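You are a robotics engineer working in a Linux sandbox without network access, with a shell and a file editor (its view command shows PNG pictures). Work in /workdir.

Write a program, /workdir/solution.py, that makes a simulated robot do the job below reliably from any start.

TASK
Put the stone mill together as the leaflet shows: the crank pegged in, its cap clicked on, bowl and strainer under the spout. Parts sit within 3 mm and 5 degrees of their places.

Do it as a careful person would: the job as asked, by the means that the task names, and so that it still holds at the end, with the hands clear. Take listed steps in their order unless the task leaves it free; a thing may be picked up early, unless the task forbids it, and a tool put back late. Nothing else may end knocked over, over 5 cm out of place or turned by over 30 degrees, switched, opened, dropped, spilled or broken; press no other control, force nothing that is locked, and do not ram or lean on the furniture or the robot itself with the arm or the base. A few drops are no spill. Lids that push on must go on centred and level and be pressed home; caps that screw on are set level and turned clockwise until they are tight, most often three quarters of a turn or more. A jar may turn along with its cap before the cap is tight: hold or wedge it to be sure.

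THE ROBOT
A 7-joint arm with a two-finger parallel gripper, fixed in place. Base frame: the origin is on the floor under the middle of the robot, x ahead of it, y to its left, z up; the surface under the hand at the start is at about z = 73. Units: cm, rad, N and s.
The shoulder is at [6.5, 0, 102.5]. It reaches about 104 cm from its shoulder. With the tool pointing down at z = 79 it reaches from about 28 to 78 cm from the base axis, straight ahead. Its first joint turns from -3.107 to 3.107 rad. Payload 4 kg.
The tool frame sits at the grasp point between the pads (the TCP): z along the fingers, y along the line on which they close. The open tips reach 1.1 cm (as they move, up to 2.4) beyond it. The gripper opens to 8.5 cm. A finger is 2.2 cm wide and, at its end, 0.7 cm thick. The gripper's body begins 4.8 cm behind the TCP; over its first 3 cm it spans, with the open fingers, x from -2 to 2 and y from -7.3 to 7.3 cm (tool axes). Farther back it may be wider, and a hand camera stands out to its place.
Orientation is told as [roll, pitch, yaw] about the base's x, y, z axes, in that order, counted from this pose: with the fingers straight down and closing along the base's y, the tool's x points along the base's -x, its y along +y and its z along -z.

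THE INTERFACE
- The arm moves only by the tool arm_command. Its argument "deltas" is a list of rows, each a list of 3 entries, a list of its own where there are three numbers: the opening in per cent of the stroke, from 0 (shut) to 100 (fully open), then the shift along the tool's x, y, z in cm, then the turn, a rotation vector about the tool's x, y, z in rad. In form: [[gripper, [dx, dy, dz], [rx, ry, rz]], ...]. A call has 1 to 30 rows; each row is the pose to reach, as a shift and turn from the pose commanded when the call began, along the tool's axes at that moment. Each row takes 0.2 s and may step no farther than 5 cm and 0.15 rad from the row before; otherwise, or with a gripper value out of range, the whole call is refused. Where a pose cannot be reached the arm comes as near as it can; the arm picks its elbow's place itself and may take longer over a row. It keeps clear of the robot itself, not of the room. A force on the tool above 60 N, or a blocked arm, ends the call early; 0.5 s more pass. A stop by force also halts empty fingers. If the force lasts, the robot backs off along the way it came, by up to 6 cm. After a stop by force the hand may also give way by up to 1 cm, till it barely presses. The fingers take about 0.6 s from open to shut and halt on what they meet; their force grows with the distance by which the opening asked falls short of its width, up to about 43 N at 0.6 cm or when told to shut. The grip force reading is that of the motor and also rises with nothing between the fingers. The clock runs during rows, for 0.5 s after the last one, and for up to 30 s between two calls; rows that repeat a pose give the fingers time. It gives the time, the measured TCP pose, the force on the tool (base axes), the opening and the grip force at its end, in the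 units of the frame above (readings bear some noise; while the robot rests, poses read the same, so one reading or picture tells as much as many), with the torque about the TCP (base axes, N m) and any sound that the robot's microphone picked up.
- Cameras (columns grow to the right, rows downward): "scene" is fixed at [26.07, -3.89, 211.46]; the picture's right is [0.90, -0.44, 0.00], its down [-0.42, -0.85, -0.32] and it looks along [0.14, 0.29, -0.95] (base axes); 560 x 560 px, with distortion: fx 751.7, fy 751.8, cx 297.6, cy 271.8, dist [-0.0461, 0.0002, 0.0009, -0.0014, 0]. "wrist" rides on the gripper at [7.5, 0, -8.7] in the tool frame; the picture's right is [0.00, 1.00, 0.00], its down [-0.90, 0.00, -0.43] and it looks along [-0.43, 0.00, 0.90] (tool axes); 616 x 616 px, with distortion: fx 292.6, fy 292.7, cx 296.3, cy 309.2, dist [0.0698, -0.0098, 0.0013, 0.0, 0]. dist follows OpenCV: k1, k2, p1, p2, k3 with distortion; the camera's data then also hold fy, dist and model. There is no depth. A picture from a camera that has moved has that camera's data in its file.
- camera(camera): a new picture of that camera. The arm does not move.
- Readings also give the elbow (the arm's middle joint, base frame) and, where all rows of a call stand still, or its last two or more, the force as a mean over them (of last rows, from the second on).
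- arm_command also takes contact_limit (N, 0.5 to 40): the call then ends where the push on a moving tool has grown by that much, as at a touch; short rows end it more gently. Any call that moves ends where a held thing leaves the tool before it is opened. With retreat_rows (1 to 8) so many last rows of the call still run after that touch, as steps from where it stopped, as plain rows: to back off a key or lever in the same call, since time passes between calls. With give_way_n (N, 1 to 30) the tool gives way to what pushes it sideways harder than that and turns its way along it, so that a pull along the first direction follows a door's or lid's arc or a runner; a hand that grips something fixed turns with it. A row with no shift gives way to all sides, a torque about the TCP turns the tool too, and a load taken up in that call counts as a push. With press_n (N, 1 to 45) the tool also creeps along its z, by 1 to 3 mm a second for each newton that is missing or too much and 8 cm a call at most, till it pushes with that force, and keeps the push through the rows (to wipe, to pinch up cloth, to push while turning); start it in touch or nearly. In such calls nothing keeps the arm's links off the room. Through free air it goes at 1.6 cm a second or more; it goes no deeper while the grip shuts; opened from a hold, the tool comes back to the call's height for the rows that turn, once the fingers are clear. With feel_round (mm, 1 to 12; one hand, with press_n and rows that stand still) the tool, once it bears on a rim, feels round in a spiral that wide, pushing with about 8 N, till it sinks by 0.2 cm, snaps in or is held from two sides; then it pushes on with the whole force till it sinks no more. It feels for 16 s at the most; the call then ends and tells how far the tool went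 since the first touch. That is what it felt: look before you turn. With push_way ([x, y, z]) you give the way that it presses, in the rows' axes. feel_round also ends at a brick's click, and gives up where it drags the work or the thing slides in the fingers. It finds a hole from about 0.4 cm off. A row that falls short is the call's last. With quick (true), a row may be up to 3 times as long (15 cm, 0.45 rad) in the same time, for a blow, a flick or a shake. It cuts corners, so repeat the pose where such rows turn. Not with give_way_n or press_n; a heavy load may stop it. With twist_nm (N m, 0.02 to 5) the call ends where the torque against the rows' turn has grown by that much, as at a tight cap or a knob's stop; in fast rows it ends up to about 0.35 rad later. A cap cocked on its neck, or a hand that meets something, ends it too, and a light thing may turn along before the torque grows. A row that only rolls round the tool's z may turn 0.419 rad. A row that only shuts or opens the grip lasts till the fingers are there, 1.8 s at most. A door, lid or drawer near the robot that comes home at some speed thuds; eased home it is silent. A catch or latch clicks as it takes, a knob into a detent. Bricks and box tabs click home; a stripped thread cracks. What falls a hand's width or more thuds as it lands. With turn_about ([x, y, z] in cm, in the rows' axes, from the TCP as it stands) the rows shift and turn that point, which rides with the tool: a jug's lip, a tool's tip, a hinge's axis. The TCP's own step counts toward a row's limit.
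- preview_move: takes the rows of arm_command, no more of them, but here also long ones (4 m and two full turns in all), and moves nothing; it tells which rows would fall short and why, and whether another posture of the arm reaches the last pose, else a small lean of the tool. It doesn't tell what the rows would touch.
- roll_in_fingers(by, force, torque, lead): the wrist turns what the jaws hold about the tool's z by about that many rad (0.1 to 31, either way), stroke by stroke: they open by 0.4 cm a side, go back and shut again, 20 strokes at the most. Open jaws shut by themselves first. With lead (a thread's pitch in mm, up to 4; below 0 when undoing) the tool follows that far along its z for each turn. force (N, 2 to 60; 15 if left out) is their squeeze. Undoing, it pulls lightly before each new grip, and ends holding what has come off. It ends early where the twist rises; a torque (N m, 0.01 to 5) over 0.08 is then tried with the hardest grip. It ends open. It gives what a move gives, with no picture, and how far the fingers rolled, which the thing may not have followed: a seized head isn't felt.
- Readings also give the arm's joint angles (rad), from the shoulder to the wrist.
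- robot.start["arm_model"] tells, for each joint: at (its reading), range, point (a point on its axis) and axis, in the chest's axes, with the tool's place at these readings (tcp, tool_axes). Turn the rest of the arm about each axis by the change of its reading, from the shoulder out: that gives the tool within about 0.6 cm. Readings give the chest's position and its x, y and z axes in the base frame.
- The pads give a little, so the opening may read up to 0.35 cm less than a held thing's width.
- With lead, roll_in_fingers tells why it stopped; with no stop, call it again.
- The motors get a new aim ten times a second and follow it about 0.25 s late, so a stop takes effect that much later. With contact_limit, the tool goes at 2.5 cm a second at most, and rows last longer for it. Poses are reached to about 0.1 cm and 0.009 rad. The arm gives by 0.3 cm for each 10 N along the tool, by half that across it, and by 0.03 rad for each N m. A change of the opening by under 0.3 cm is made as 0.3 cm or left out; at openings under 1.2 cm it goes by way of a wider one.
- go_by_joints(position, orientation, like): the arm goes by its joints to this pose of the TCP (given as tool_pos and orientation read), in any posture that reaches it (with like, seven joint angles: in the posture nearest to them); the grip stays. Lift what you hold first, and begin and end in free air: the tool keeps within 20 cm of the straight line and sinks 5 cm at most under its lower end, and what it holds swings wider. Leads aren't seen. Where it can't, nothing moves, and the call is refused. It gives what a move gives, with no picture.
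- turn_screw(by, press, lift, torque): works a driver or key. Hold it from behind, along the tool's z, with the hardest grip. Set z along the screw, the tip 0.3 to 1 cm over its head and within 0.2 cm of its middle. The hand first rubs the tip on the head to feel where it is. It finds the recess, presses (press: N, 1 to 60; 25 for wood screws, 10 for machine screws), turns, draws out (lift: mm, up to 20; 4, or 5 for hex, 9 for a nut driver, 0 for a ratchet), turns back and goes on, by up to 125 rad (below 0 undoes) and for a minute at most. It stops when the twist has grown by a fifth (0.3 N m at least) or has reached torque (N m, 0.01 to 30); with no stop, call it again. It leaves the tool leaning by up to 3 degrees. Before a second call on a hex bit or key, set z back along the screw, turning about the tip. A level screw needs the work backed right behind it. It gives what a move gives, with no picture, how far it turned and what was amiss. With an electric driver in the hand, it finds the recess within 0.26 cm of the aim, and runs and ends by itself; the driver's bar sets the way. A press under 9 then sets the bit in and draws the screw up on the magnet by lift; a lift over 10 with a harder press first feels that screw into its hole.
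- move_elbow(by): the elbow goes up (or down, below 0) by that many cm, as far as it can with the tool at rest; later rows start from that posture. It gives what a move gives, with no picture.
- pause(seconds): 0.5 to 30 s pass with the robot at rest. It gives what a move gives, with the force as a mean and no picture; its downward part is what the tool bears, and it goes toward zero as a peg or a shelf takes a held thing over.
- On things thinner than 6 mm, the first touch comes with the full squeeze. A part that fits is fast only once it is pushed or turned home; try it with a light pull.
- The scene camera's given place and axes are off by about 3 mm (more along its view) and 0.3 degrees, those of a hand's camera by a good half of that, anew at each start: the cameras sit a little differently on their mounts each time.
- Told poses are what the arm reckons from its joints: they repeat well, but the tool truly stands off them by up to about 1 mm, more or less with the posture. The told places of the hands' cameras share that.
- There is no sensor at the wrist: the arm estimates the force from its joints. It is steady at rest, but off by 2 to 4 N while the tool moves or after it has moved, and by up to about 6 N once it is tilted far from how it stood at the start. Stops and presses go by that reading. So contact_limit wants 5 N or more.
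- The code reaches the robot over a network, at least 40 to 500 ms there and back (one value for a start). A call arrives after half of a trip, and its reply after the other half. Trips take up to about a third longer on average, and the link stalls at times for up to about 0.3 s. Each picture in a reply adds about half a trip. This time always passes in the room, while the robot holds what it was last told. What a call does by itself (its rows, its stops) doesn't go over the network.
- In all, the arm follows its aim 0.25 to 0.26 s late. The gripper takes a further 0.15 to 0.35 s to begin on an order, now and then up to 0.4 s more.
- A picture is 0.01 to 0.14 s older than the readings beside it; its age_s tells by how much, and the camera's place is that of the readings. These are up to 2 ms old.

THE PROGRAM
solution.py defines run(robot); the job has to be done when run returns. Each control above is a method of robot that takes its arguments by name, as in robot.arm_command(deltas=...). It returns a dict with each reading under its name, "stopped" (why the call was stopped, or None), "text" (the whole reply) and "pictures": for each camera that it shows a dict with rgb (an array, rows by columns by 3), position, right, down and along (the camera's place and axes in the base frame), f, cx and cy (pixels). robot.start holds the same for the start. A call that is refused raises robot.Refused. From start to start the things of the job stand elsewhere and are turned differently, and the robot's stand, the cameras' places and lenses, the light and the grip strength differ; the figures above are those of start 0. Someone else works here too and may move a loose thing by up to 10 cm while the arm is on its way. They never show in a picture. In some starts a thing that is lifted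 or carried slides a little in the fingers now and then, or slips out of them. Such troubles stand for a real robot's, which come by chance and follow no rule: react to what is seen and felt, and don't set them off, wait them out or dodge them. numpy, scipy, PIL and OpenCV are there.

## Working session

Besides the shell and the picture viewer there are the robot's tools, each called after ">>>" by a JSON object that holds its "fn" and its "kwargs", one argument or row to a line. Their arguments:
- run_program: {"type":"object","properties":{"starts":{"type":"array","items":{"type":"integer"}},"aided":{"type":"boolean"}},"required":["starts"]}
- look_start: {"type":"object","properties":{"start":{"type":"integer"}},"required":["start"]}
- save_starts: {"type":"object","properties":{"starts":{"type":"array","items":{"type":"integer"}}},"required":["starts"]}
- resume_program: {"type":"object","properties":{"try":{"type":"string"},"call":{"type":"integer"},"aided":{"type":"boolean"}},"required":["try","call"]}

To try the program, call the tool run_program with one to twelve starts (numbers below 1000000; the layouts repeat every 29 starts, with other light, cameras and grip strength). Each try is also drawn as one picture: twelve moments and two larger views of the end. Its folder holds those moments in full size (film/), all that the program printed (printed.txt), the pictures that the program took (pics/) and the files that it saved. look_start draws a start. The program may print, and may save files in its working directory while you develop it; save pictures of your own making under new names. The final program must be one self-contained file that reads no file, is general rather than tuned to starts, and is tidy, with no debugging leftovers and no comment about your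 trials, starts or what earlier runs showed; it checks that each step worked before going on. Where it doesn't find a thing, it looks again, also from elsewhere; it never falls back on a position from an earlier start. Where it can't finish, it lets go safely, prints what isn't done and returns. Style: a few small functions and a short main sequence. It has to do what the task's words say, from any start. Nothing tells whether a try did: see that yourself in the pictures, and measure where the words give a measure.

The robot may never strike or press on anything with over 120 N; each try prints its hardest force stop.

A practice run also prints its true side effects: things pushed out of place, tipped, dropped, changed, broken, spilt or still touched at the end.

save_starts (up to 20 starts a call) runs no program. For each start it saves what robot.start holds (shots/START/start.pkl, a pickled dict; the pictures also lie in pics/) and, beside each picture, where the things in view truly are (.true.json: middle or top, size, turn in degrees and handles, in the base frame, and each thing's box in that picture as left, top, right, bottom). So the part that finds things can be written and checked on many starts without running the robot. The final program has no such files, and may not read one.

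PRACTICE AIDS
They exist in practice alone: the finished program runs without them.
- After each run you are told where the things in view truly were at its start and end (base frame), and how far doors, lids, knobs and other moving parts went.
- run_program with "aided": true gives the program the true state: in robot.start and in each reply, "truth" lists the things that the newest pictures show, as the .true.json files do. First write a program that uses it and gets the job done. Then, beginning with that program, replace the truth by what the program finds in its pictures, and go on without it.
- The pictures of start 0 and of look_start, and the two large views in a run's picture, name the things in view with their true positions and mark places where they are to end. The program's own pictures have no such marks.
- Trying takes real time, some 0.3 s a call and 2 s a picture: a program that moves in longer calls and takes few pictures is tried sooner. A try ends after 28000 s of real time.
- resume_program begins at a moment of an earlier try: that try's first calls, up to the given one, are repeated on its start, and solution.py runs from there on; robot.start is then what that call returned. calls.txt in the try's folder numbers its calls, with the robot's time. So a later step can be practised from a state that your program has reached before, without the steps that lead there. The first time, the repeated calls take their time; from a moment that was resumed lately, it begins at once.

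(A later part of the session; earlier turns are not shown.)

```bash
cd /workdir; python3 -c "
import json,pickle,numpy as np
for s in range(29):
    T={}
    for c in ['scene','wrist']:
        for t in json.load(open(f'shots/{s}/pics/000_{c}.true.json'))['things']: T[t['name']]=t
    for n in ['mill leaflet','peg block']:
        if n in T: print(s,T[n])
ims=[]
import cv2
for s in range(12,29):
    d=pickle.load(open(f'shots/{s}/start.pkl','rb'))
    ims.append(d['pictures']['scene']['rgb'][:,:,::-1])
    print(s,d['tool_pos'],d['orientation'],d['joint angles'],d['pictures']['scene']['position'],d['pictures']['scene']['f'],d['pictures']['wrist']['f'],d['pictures']['wrist']['dist'],d['pictures']['wrist']['rgb'].shape,d['chest position'])
ims.append(ims[0]*0)
for k in range(3):
  cv2.imwrite(f'pics/m{k+2}.png',np.vstack([np.hstack(ims[6*k:6*k+3]),np.hstack(ims[6*k+3:6*k+6])]))
"
```

```text
4 {'name': 'peg block', 'centre': [36.9, 35.3, 74.2], 'size': [18.0, 5.0, 2.4], 'yaw': -41.0, 'tilt': 0, 'foot_top_z': [73.0, 75.4], 'box': [395, 80, 558, 239]}
6 {'name': 'peg block', 'centre': [27.2, 36.4, 74.2], 'size': [18.0, 5.0, 2.4], 'yaw': -45.0, 'tilt': 0, 'foot_top_z': [73.0, 75.4], 'box': [275, 95, 407, 239]}
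7 {'name': 'peg block', 'centre': [26.5, 37.8, 74.2], 'size': [18.0, 5.0, 2.4], 'yaw': -39.0, 'tilt': 0, 'foot_top_z': [73.0, 75.4], 'box': [383, -20, 566, 175]}
10 {'name': 'peg block', 'centre': [30.3, 32.4, 74.2], 'size': [18.0, 5.0, 2.4], 'yaw': -45.0, 'tilt': 0, 'foot_top_z': [73.0, 75.4], 'box': [204, 165, 319, 288]}
12 {'name': 'peg block', 'centre': [21.2, 31.4, 74.2], 'size': [18.0, 5.0, 2.4], 'yaw': -31.0, 'tilt': 0, 'foot_top_z': [73.0, 75.4], 'box': [251, 50, 358, 218]}
14 {'name': 'mill leaflet', 'centre': [77.0, 43.8, 86.3], 'size': [42.0, 19.3, 26.5], 'yaw': -38.0, 'tilt': 0, 'foot_top_z': [73.0, 99.5], 'box': [288, 302, 631, 645]}
14 {'name': 'peg block', 'centre': [31.8, 31.0, 74.2], 'size': [18.0, 5.0, 2.4], 'yaw': -42.0, 'tilt': 0, 'foot_top_z': [73.0, 75.4], 'box': [283, -15, 460, 161]}
16 {'name': 'peg block', 'centre': [17.0, 39.4, 74.2], 'size': [18.0, 5.0, 2.4], 'yaw': -48.0, 'tilt': 0, 'foot_top_z': [73.0, 75.4], 'box': [245, 73, 379, 219]}
17 {'name': 'peg block', 'centre': [17.7, 43.4, 74.2], 'size': [18.0, 5.0, 2.4], 'yaw': -58.0, 'tilt': 0, 'foot_top_z': [73.0, 75.4], 'box': [326, 132, 466, 243]}
18 {'name': 'peg block', 'centre': [16.1, 46.5, 74.2], 'size': [18.0, 5.0, 2.4], 'yaw': -45.0, 'tilt': 0, 'foot_top_z': [73.0, 75.4], 'box': [358, -19, 544, 147]}
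19 {'name': 'peg block', 'centre': [26.2, 46.0, 74.2], 'size': [18.0, 5.0, 2.4], 'yaw': -45.0, 'tilt': 0, 'foot_top_z': [73.0, 75.4], 'box': [309, 176, 421, 286]}
22 {'name': 'peg block', 'centre': [28.9, 37.6, 74.2], 'size': [18.0, 5.0, 2.4], 'yaw': -71.0, 'tilt': 0, 'foot_top_z': [73.0, 75.4], 'box': [233, 204, 359, 277]}
23 {'name': 'peg block', 'centre': [20.6, 41.5, 74.2], 'size': [18.0, 5.0, 2.4], 'yaw': -44.0, 'tilt': 0, 'foot_top_z': [73.0, 75.4], 'box': [250, 245, 349, 329]}
24 {'name': 'peg block', 'centre': [23.2, 39.5, 74.2], 'size': [18.0, 5.0, 2.4], 'yaw': -45.0, 'tilt': 0, 'foot_top_z': [73.0, 75.4], 'box': [456, -23, 629, 128]}
25 {'name': 'peg block', 'centre': [32.5, 35.6, 74.2], 'size': [18.0, 5.0, 2.4], 'yaw': -45.0, 'tilt': 0, 'foot_top_z': [73.0, 75.4], 'box': [318, 71, 489, 247]}
26 {'name': 'peg block', 'centre': [24.2, 36.4, 74.2], 'size': [18.0, 5.0, 2.4], 'yaw': -47.0, 'tilt': 0, 'foot_top_z': [73.0, 75.4], 'box': [264, 216, 367, 312]}
28 {'name': 'peg block', 'centre': [26.8, 29.4, 74.2], 'size': [18.0, 5.0, 2.4], 'yaw': -31.0, 'tilt': 0, 'foot_top_z': [73.0, 75.4], 'box': [329, -13, 471, 192]}
12 [31.36, 30.73, 109.61] [-0.002, 0.0, 0.002] [0.887, 0.206, 0.012, 1.464, -0.002, 1.473, 2.267] [-32.52  27.22 137.46] 751.7 292.6 [ 0.0698 -0.0098  0.0013  0.      0.    ] (616, 616, 3) [0.01, -0.02, 102.48]
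13 [46.01, 0.65, 103.08] [0.002, -0.002, 0.0] [-0.822, 0.843, -1.714, 1.606, 0.836, 1.653, 2.271] [-23.37  25.61 143.35] 591.5 292.6 [ 0.0698 -0.0098  0.0013  0.      0.    ] (616, 616, 3) [-0.01, -0.01, 102.49]
14 [48.12, 24.84, 102.37] [0.0, 0.0, 0.0] [0.291, 0.482, -0.391, 1.339, 0.182, 1.356, 2.461] [-30.28  36.49 137.11] 544.4 292.6 [ 0.0698 -0.0098  0.0013  0.      0.    ] (616, 616, 3) [0.01, -0.0, 102.49]
15 [48.71, 3.08, 105.93] [0.0, 0.0, 0.002] [-0.606, 0.478, -1.073, 1.449, 0.419, 1.461, 2.677] [-49.66  69.58 173.9 ] 751.7 292.6 [ 0.0698 -0.0098  0.0013  0.      0.    ] (616, 616, 3) [0.0, 0.01, 102.49]
16 [26.09, 37.89, 108.89] [0.0, 0.0, 0.0] [1.091, 0.279, 0.014, 1.389, -0.003, 1.473, 2.066] [ 45.45 -24.41 163.47] 495.1 292.6 [ 0.0698 -0.0098  0.0013  0.      0.    ] (616, 616, 3) [0.0, -0.01, 102.47]
17 [21.94, 30.52, 110.2] [0.0, 0.0, 0.002] [1.075, 0.077, -0.009, 1.599, 0.0, 1.466, 2.058] [-58.15  73.33 158.03] 751.7 292.6 [ 0.0698 -0.0098  0.0013  0.      0.    ] (616, 616, 3) [-0.0, -0.0, 102.48]
18 [33.81, 31.13, 106.94] [-0.002, 0.0, 0.003] [0.764, 0.264, -0.098, 1.477, 0.026, 1.405, 2.281] [-56.22  62.21 178.73] 751.7 292.6 [ 0.0698 -0.0098  0.0013  0.      0.    ] (616, 616, 3) [0.0, 0.01, 102.49]
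19 [24.38, 36.07, 111.89] [0.0, 0.0, 0.0] [1.122, 0.216, 0.037, 1.377, -0.009, 1.55, 2.054] [-16.41  57.44 156.28] 598.4 292.6 [ 0.0698 -0.0098  0.0013  0.      0.    ] (616, 616, 3) [0.01, 0.01, 102.48]
20 [41.72, 19.34, 108.57] [0.0, 0.0, 0.002] [0.073, 0.274, -0.564, 1.456, 0.145, 1.454, 2.505] [-28.7   54.23 140.6 ] 562.3 292.6 [ 0.0698 -0.0098  0.0013  0.      0.    ] (616, 616, 3) [-0.01, 0.0, 102.49]
21 [45.98, -1.33, 108.48] [0.002, 0.0, 0.0] [2.201, -0.778, 1.344, 1.52, 0.77, 1.765, 2.382] [-12.85  45.66 158.67] 503.4 292.6 [ 0.0698 -0.0098  0.0013  0.      0.    ] (616, 616, 3) [0.01, -0.01, 102.48]
22 [26.52, 37.57, 109.47] [0.0, 0.0, 0.002] [1.077, 0.276, 0.01, 1.375, -0.003, 1.491, 2.079] [-18.47  54.41 149.28] 596.5 292.6 [ 0.0698 -0.0098  0.0013  0.      0.    ] (616, 616, 3) [0.01, -0.01, 102.48]
23 [9.61, 41.51, 109.88] [0.0, 0.002, -0.002] [1.44, 0.25, -0.054, 1.398, 0.012, 1.494, 1.646] [-51.38  70.01 170.64] 751.7 292.6 [ 0.0698 -0.0098  0.0013  0.      0.    ] (616, 616, 3) [-0.01, -0.01, 102.49]
24 [42.17, 14.96, 101.73] [0.0, 0.0, 0.0] [-0.244, 0.34, -0.853, 1.67, 0.269, 1.253, 2.477] [ -6.32  61.7  168.59] 566.2 292.6 [ 0.0698 -0.0098  0.0013  0.      0.    ] (616, 616, 3) [0.01, -0.01, 102.48]
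25 [39.5, 25.06, 101.36] [0.0, 0.0, 0.0] [0.382, 0.318, -0.347, 1.606, 0.113, 1.237, 2.391] [ -4.59  51.69 157.22] 596.5 292.6 [ 0.0698 -0.0098  0.0013  0.      0.    ] (616, 616, 3) [0.01, -0.01, 102.48]
26 [17.15, 33.49, 112.05] [0.002, 0.0, 0.0] [1.229, 0.093, -0.017, 1.524, 0.0, 1.525, 1.895] [-25.24  48.19 151.42] 569.9 292.6 [ 0.0698 -0.0098  0.0013  0.      0.    ] (616, 616, 3) [0.01, 0.01, 102.5]
27 [47.55, -2.7, 111.01] [-0.002, -0.004, 0.002] [0.822, 0.574, 1.593, 1.401, -0.583, 1.723, -2.466] [-15.63  57.48 141.51] 571.8 292.6 [ 0.0698 -0.0098  0.0013  0.      0.    ] (616, 616, 3) [0.01, 0.0, 102.48]
28 [40.78, 18.47, 106.94] [0.0, 0.0, 0.0] [-0.038, 0.269, -0.688, 1.536, 0.171, 1.4, 2.48] [-72.92  72.78 192.18] 751.7 292.6 [ 0.0698 -0.0098  0.0013  0.      0.    ] (616, 616, 3) [-0.02, -0.01, 102.46]
```

View /workdir/pics/m2.png

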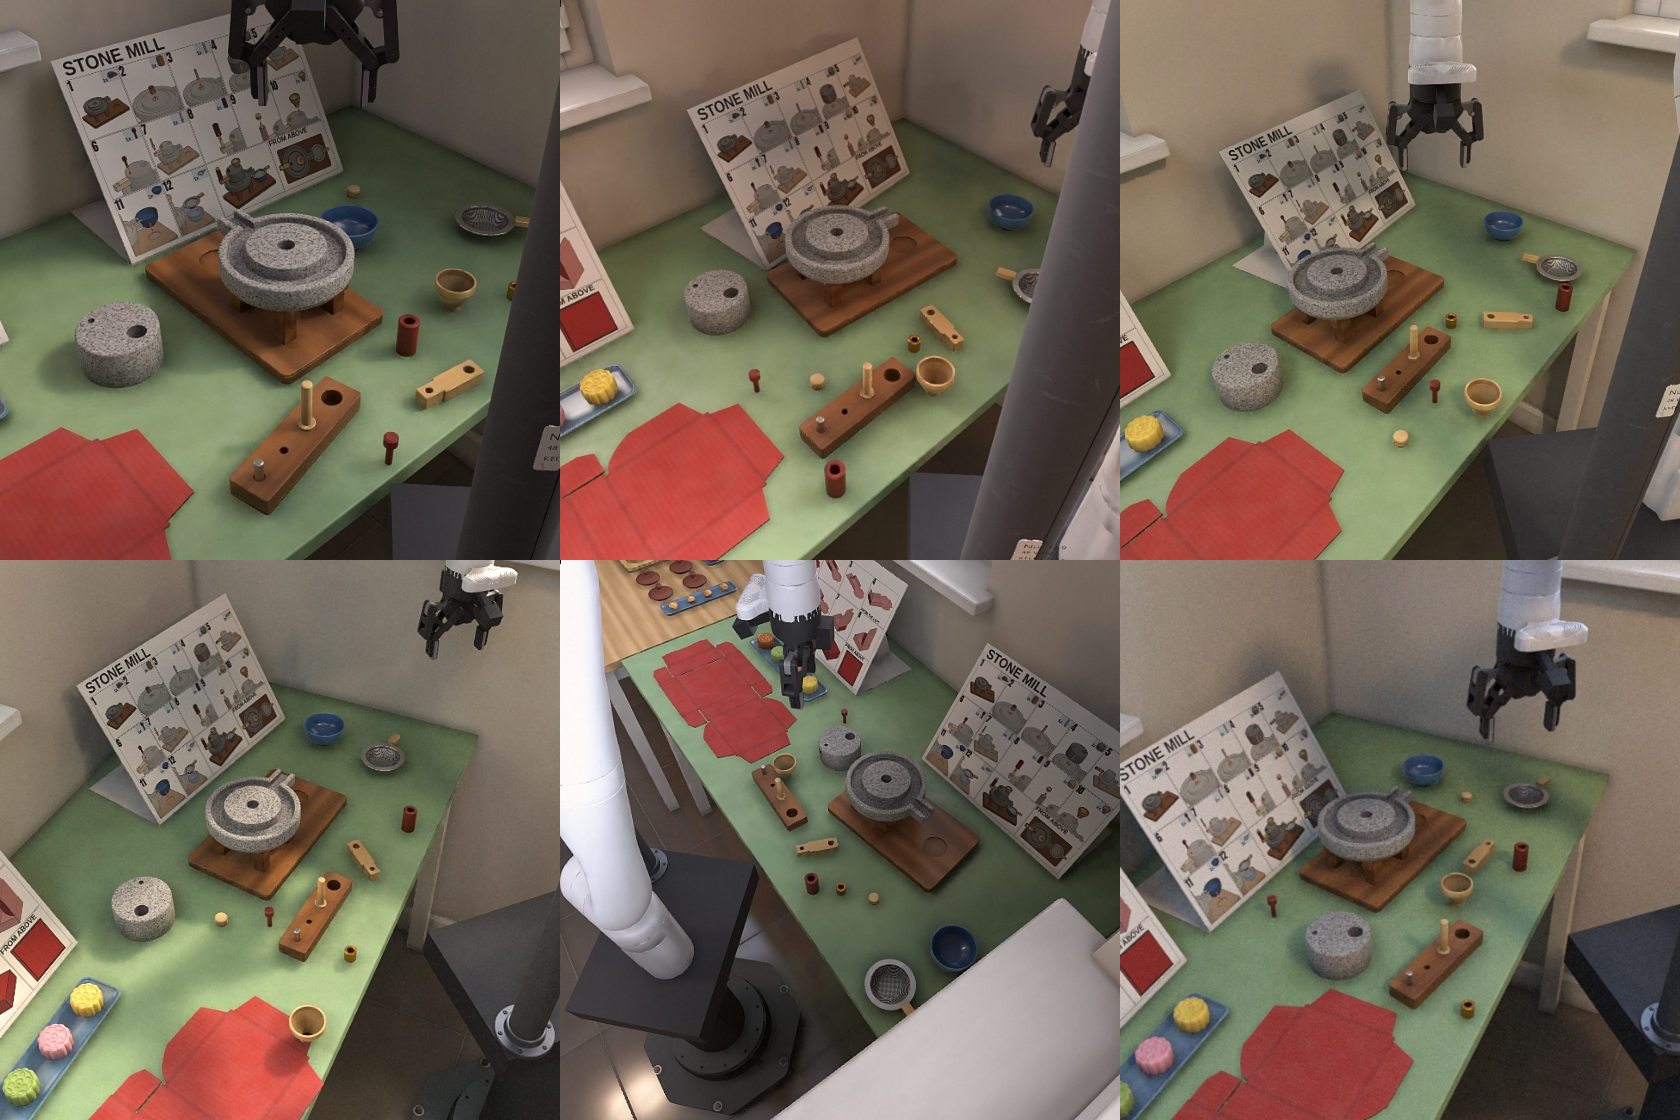

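View /workdir/pics/m3.png

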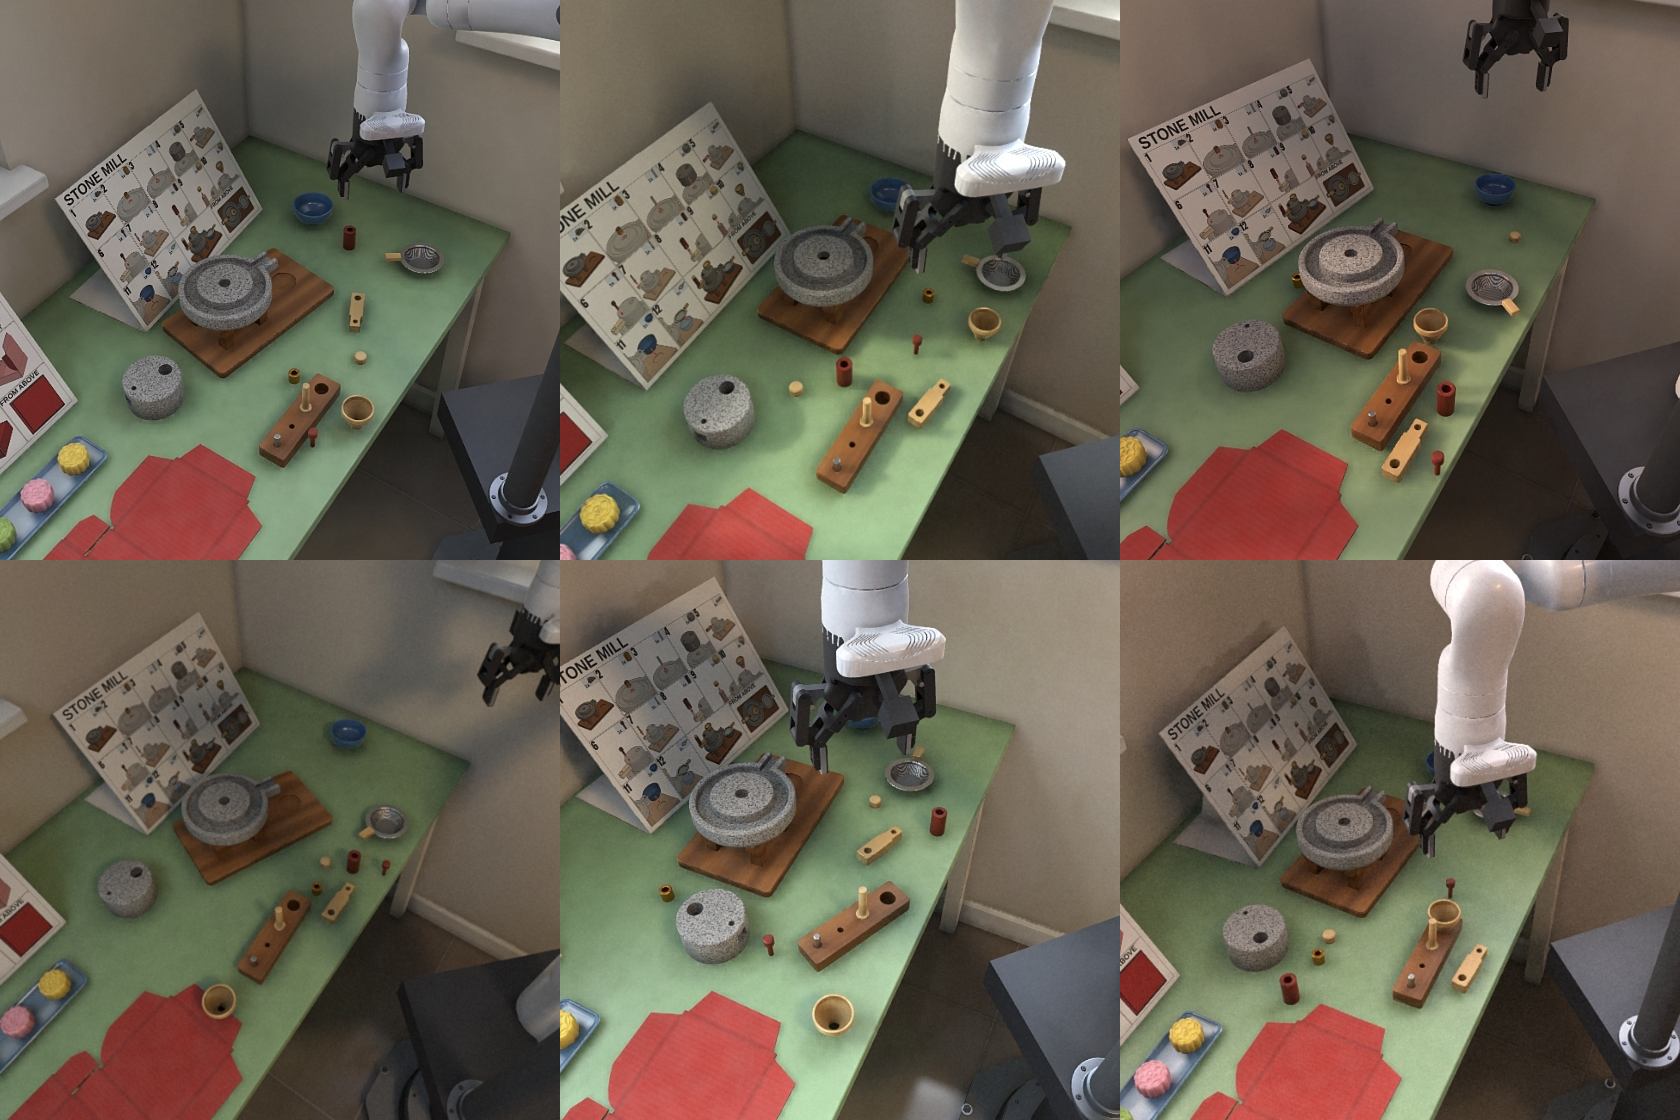

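View /workdir/pics/m4.png

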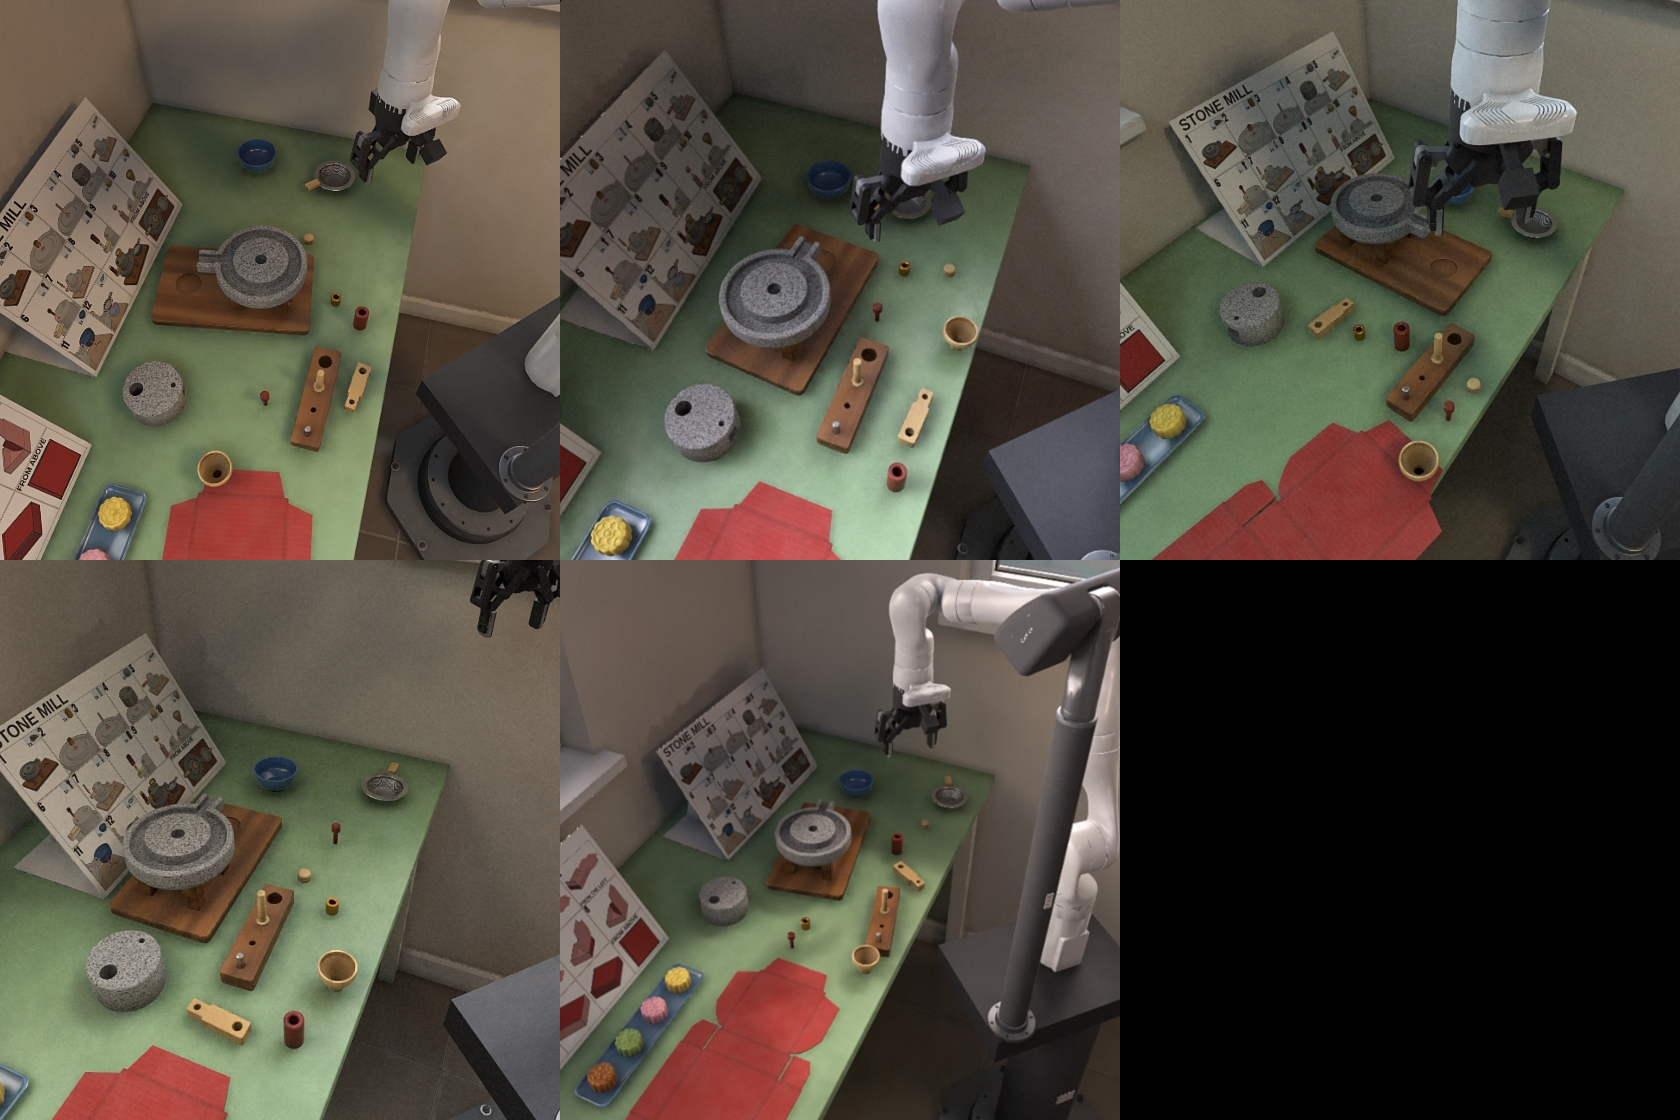

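```bash
mkdir -p /workdir/dev; cd /workdir; cat > dev/base0.py <<'EOF'
import numpy as np, cv2, pickle, os, time
from scipy.spatial.transform import Rotation as Rot
R0=np.diag([-1.,1,-1])
def rot_of(rpy): return Rot.from_euler('xyz',rpy).as_matrix()@R0
def rpy_of(R): return Rot.from_matrix(R@R0).as_euler('xyz')
def down(yaw): return rot_of([0,0,yaw])
def unit(v): v=np.asarray(v,float); return v/np.linalg.norm(v)
class Arm:
    def __init__(s,robot):
        s.r=robot; s.take(robot.start); s.g=100
    def take(s,rep):
        s.last=rep; s.p=np.array(rep['tool_pos'],float); s.R=rot_of(rep['orientation']); return rep
    def rows(s,p,R,step=4.5,turn=0.14,g=None):
        d=s.R.T@(np.array(p)-s.p); w=Rot.from_matrix(s.R.T@R).as_rotvec()
        n=int(max(1,np.ceil(np.linalg.norm(d)/step),np.ceil(np.linalg.norm(w)/turn)))
        return [[s.g,list(d*k/n),list(w*k/n)] for k in range(1,n+1)]
    def move(s,p,R=None,g=None,step=4.5,**kw):
        if R is None: R=s.R
        if g is not None: s.g=g
        while True:
            rows=s.rows(p,R,step)
            rep=s.take(s.r.arm_command(deltas=rows[:30],**kw))
            if len(rows)<=30 or rep['stopped']: break
        return rep
CAMP=np.array([7.5,0,-8.7]); CAMR=np.array([[0,1,0],[-0.9032,0,-0.4291],[-0.4291,0,0.9032]]).T
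def cam_pose(eye,along,downv):
    a=unit(along); d=unit(np.array(downv)-a*np.dot(a,downv)); r=np.cross(d,a)
    R=np.array([r,d,a]).T@CAMR.T
    return np.array(eye)-R@CAMP,R
EOF
cat dev/base0.py - > solution.py <<'EOF'
def run(robot):
    print([m for m in dir(robot) if not m.startswith('_')], os.getcwd())
    A=Arm(robot)
    f=np.array([np.sin(np.radians(38)),np.cos(np.radians(38)),0]); u=np.array([f[1],-f[0],0])
    b=np.array([77,43.8,73])-9.65*f; up=unit(13.5*f+[0,0,26.5]); n=np.cross(u,up)
    print(n)
    first=True
    for v,us in [(22,[-12,0,12]),(14,[12,0,-12]),(8,[-12,0,12])]:
        for x in us:
            c=b+v*up+x*u
            nn=unit(n+np.array([0,0,0.35 if v<10 else 0.0]))
            p,R=cam_pose(c+nn*17,-nn,up)
            if first:
                rep=A.move(p+[0,0,6]-6*f,R); first=False
            rep=A.move(p,R)
            print(p.round(1),rep['text'], list(rep['pictures']))
            rep=robot.camera(camera='wrist')
            print(rep.keys())
EOF
```

```text
(no output)
```

>>> {"fn": "run_program", "kwargs": {
  "starts": [14]
}}

```text
start 14: the program ran to its end; ended at 16 s after 19 calls; force stops 0; side effects: none; picture: runs/003_start14/film.png
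truly, at the start (base frame, cm): mill bed middle [49.1, 37.8, 78.9], turned -43.0 degrees; bronze bush middle [42.2, 22.3, 74.1], turned 178.0 degrees; pivot pin middle [26.6, 35.7, 75.6], turned -42.0 degrees; upper millstone middle [31.5, 56.1, 75.7], turned -121.0 degrees; crank arm middle [41.2, 12.2, 74.0], turned -100.0 degrees; locking peg middle [25.1, 27.8, 75.1], turned 166.0 degrees; crank spindle middle [32.8, 30.1, 77.7], turned -42.0 degrees; crank grip middle [44.6, 0.8, 75.5], turned 46.0 degrees; bean hopper middle [22.1, 21.1, 75.3], turned -148.0 degrees; soy milk bowl middle [71.0, 5.6, 75.1], turned -52.0 degrees; strainer middle [55.7, -0.6, 74.4], turned 58.0 degrees; spindle cap middle [18.3, 33.6, 73.7], turned -137.0 degrees; peg block middle [31.8, 31.0, 74.2], turned -42.0 degrees; mill leaflet middle [77.0, 43.8, 86.3], turned -38.0 degrees
truly, at the end (base frame, cm): mill bed middle [49.1, 37.8, 78.9], turned -43.0 degrees; bronze bush middle [42.2, 22.3, 74.1], turned 178.0 degrees; pivot pin middle [26.6, 35.7, 75.6], turned -42.0 degrees; upper millstone middle [31.5, 56.1, 75.7], turned -121.0 degrees; crank arm middle [41.2, 12.2, 74.0], turned -100.0 degrees; locking peg middle [25.1, 27.8, 75.1], turned 166.0 degrees; crank spindle middle [32.8, 30.1, 77.7], turned -42.0 degrees; crank grip middle [44.6, 0.8, 75.5], turned 46.0 degrees; bean hopper middle [22.1, 21.1, 75.3], turned -148.0 degrees; soy milk bowl middle [71.0, 5.6, 75.1], turned -52.0 degrees; strainer middle [55.7, -0.6, 74.4], turned 58.0 degrees; spindle cap middle [18.3, 33.6, 73.7], turned -137.0 degrees; mill leaflet middle [77.0, 43.8, 86.3], turned -38.0 degrees; peg block middle [31.8, 31.0, 74.2], turned -42.0 degrees
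-0.7]
ft_torque: [0.07, 0.34, -0.1]
grip_width: 8.52
gripper_force: 0.1
joint angles: [-0.077, 1.445, -1.737, 1.183, 1.667, 1.127, 2.901]
elbow: [47.39, -4.51, 108.39]
joints allow a turn about the tool's z of: [5.934, 0.0]
chest position: [0.01, -0.0, 102.49]
chest axes: [[1.0, 0.0, 0.0], [0.0, 1.0, 0.0], [0.0, 0.0, 1.0]] []
dict_keys(['stopped', 'text', 'taken', 'pictures'])
[63.1 45.5 90.9] time_s: 10.9
tool_pos: [63.13, 45.46, 90.91]
orientation: [0.005, -0.649, 0.907]
ft_force: [0.0, 1.4, 0.8]
ft_torque: [-0.15, 0.2, -0.17]
grip_width: 8.52
gripper_force: 0.1
joint angles: [0.028, 1.398, -1.689, 1.375, 1.752, 1.154, 2.58]
elbow: [47.41, -0.1, 110.3]
joints allow a turn about the tool's z of: [6.283, -0.349]
chest position: [0.01, -0.0, 102.49]
chest axes: [[1.0, 0.0, 0.0], [0.0, 1.0, 0.0], [0.0, 0.0, 1.0]] []
dict_keys(['stopped', 'text', 'taken', 'pictures'])
[62.4 44.6 86.4] time_s: 12.9
tool_pos: [62.46, 44.55, 86.4]
orientation: [-0.002, -0.394, 0.911]
ft_force: [1.7, 0.8, -0.9]
ft_torque: [0.04, 0.39, -0.18]
grip_width: 8.52
gripper_force: 0.1
joint angles: [0.154, 1.403, -1.641, 1.136, 1.6, 1.34, 2.74]
elbow: [47.1, 5.09, 110.21]
joints allow a turn about the tool's z of: [5.76, -0.175]
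chest position: [0.01, -0.0, 102.49]
chest axes: [[1.0, 0.0, 0.0], [0.0, 1.0, 0.0], [0.0, 0.0, 1.0]] []
dict_keys(['stopped', 'text', 'taken', 'pictures'])
[71.8 37.2 86.4] time_s: 15.1
tool_pos: [71.83, 37.22, 86.31]
orientation: [0.002, -0.393, 0.904]
ft_force: [-0.5, 1.6, -1.1]
ft_torque: [0.05, 0.0, -0.07]
grip_width: 8.52
gripper_force: 0.1
joint angles: [0.084, 1.456, -1.74, 0.897, 1.618, 1.382, 3.058]
elbow: [47.7, 2.21, 107.89]
joints allow a turn about the tool's z of: [6.109, 0.0]
chest position: [0.01, -0.0, 102.49]
chest axes: [[1.0, 0.0, 0.0], [0.0, 1.0, 0.0], [0.0, 0.0, 1.0]] []
dict_keys(['stopped', 'text', 'taken', 'pictures'])
[81.3 29.8 86.4] time_s: 16.1
tool_pos: [71.84, 37.23, 86.32]
orientation: [0.002, -0.393, 0.904]
ft_force: [-0.5, 1.6, -1.1]
ft_torque: [0.04, 0.02, -0.07]
grip_width: 8.52
gripper_force: 0.0
joint angles: [0.084, 1.456, -1.74, 0.895, 1.618, 1.382, 3.058]
elbow: [47.7, 2.21, 107.89]
out of reach, approached as far as the arm can: row 1 (row 1: joint 7 at its end (1 is at the shoulder); short by 3.9 cm and 0.0 rad)
joints allow a turn about the tool's z of: [6.109, 0.0]
chest position: [0.01, -0.0, 102.49]
chest axes: [[1.0, 0.0, 0.0], [0.0, 1.0, 0.0], [0.0, 0.0, 1.0]] []
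dict_keys(['stopped', 'text', 'taken', 'pictures'])
```

```bash
cd /workdir; ls runs/003_start14 runs/003_start14/pics; head -5 runs/003_start14/printed.txt; cat runs/003_start14/calls.txt; python3 -c "
import cv2,glob,numpy as np
fs=sorted(glob.glob('runs/003_start14/pics/*wrist.png'))
print(fs)
ims=[cv2.imread(f)[::-1,::-1] for f in fs[1:]]
cv2.imwrite('pics/l0.png',cv2.resize(np.hstack([i[200:600] for i in ims[0:3]]),None,fx=1,fy=1))
for k,i in enumerate(ims): cv2.imwrite(f'pics/l{k}.png',cv2.resize(i[130:616],None,fx=2,fy=2,interpolation=cv2.INTER_CUBIC))
"
```

```text
runs/003_start14:
calls.txt
film
film.png
pics
printed.txt
solution.py

runs/003_start14/pics:
000_scene.json
000_scene.png
000_wrist.json
000_wrist.png
003_wrist.json
003_wrist.png
006_wrist.json
006_wrist.png
008_wrist.json
008_wrist.png
010_wrist.json
010_wrist.png
012_wrist.json
012_wrist.png
015_wrist.json
015_wrist.png
017_wrist.json
017_wrist.png
019_wrist.json
019_wrist.png
022_wrist.json
022_wrist.png
['Refused', 'start'] /workdir/runs/003_start14
[-0.54857869 -0.70214871  0.45392578]
[65.4 48.4 98. ] time_s: 3.2
tool_pos: [65.32, 48.45, 98.09]
orientation: [0.0, -0.66, 0.909]
1 2.2 s arm_command
2 3.2 s arm_command
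3 3.3 s camera
4 5.6 s arm_command
5 5.7 s camera
6 6.6 s arm_command
7 6.7 s camera
8 7.6 s arm_command
9 7.7 s camera
10 8.8 s arm_command
11 8.9 s camera
12 10.9 s arm_command
13 11.0 s camera
14 12.9 s arm_command
15 13.0 s camera
16 15.1 s arm_command
17 15.2 s camera
18 16.1 s arm_command
19 16.2 s camera
['runs/003_start14/pics/000_wrist.png', 'runs/003_start14/pics/003_wrist.png', 'runs/003_start14/pics/006_wrist.png', 'runs/003_start14/pics/008_wrist.png', 'runs/003_start14/pics/010_wrist.png', 'runs/003_start14/pics/012_wrist.png', 'runs/003_start14/pics/015_wrist.png', 'runs/003_start14/pics/017_wrist.png', 'runs/003_start14/pics/019_wrist.png', 'runs/003_start14/pics/022_wrist.png']
```

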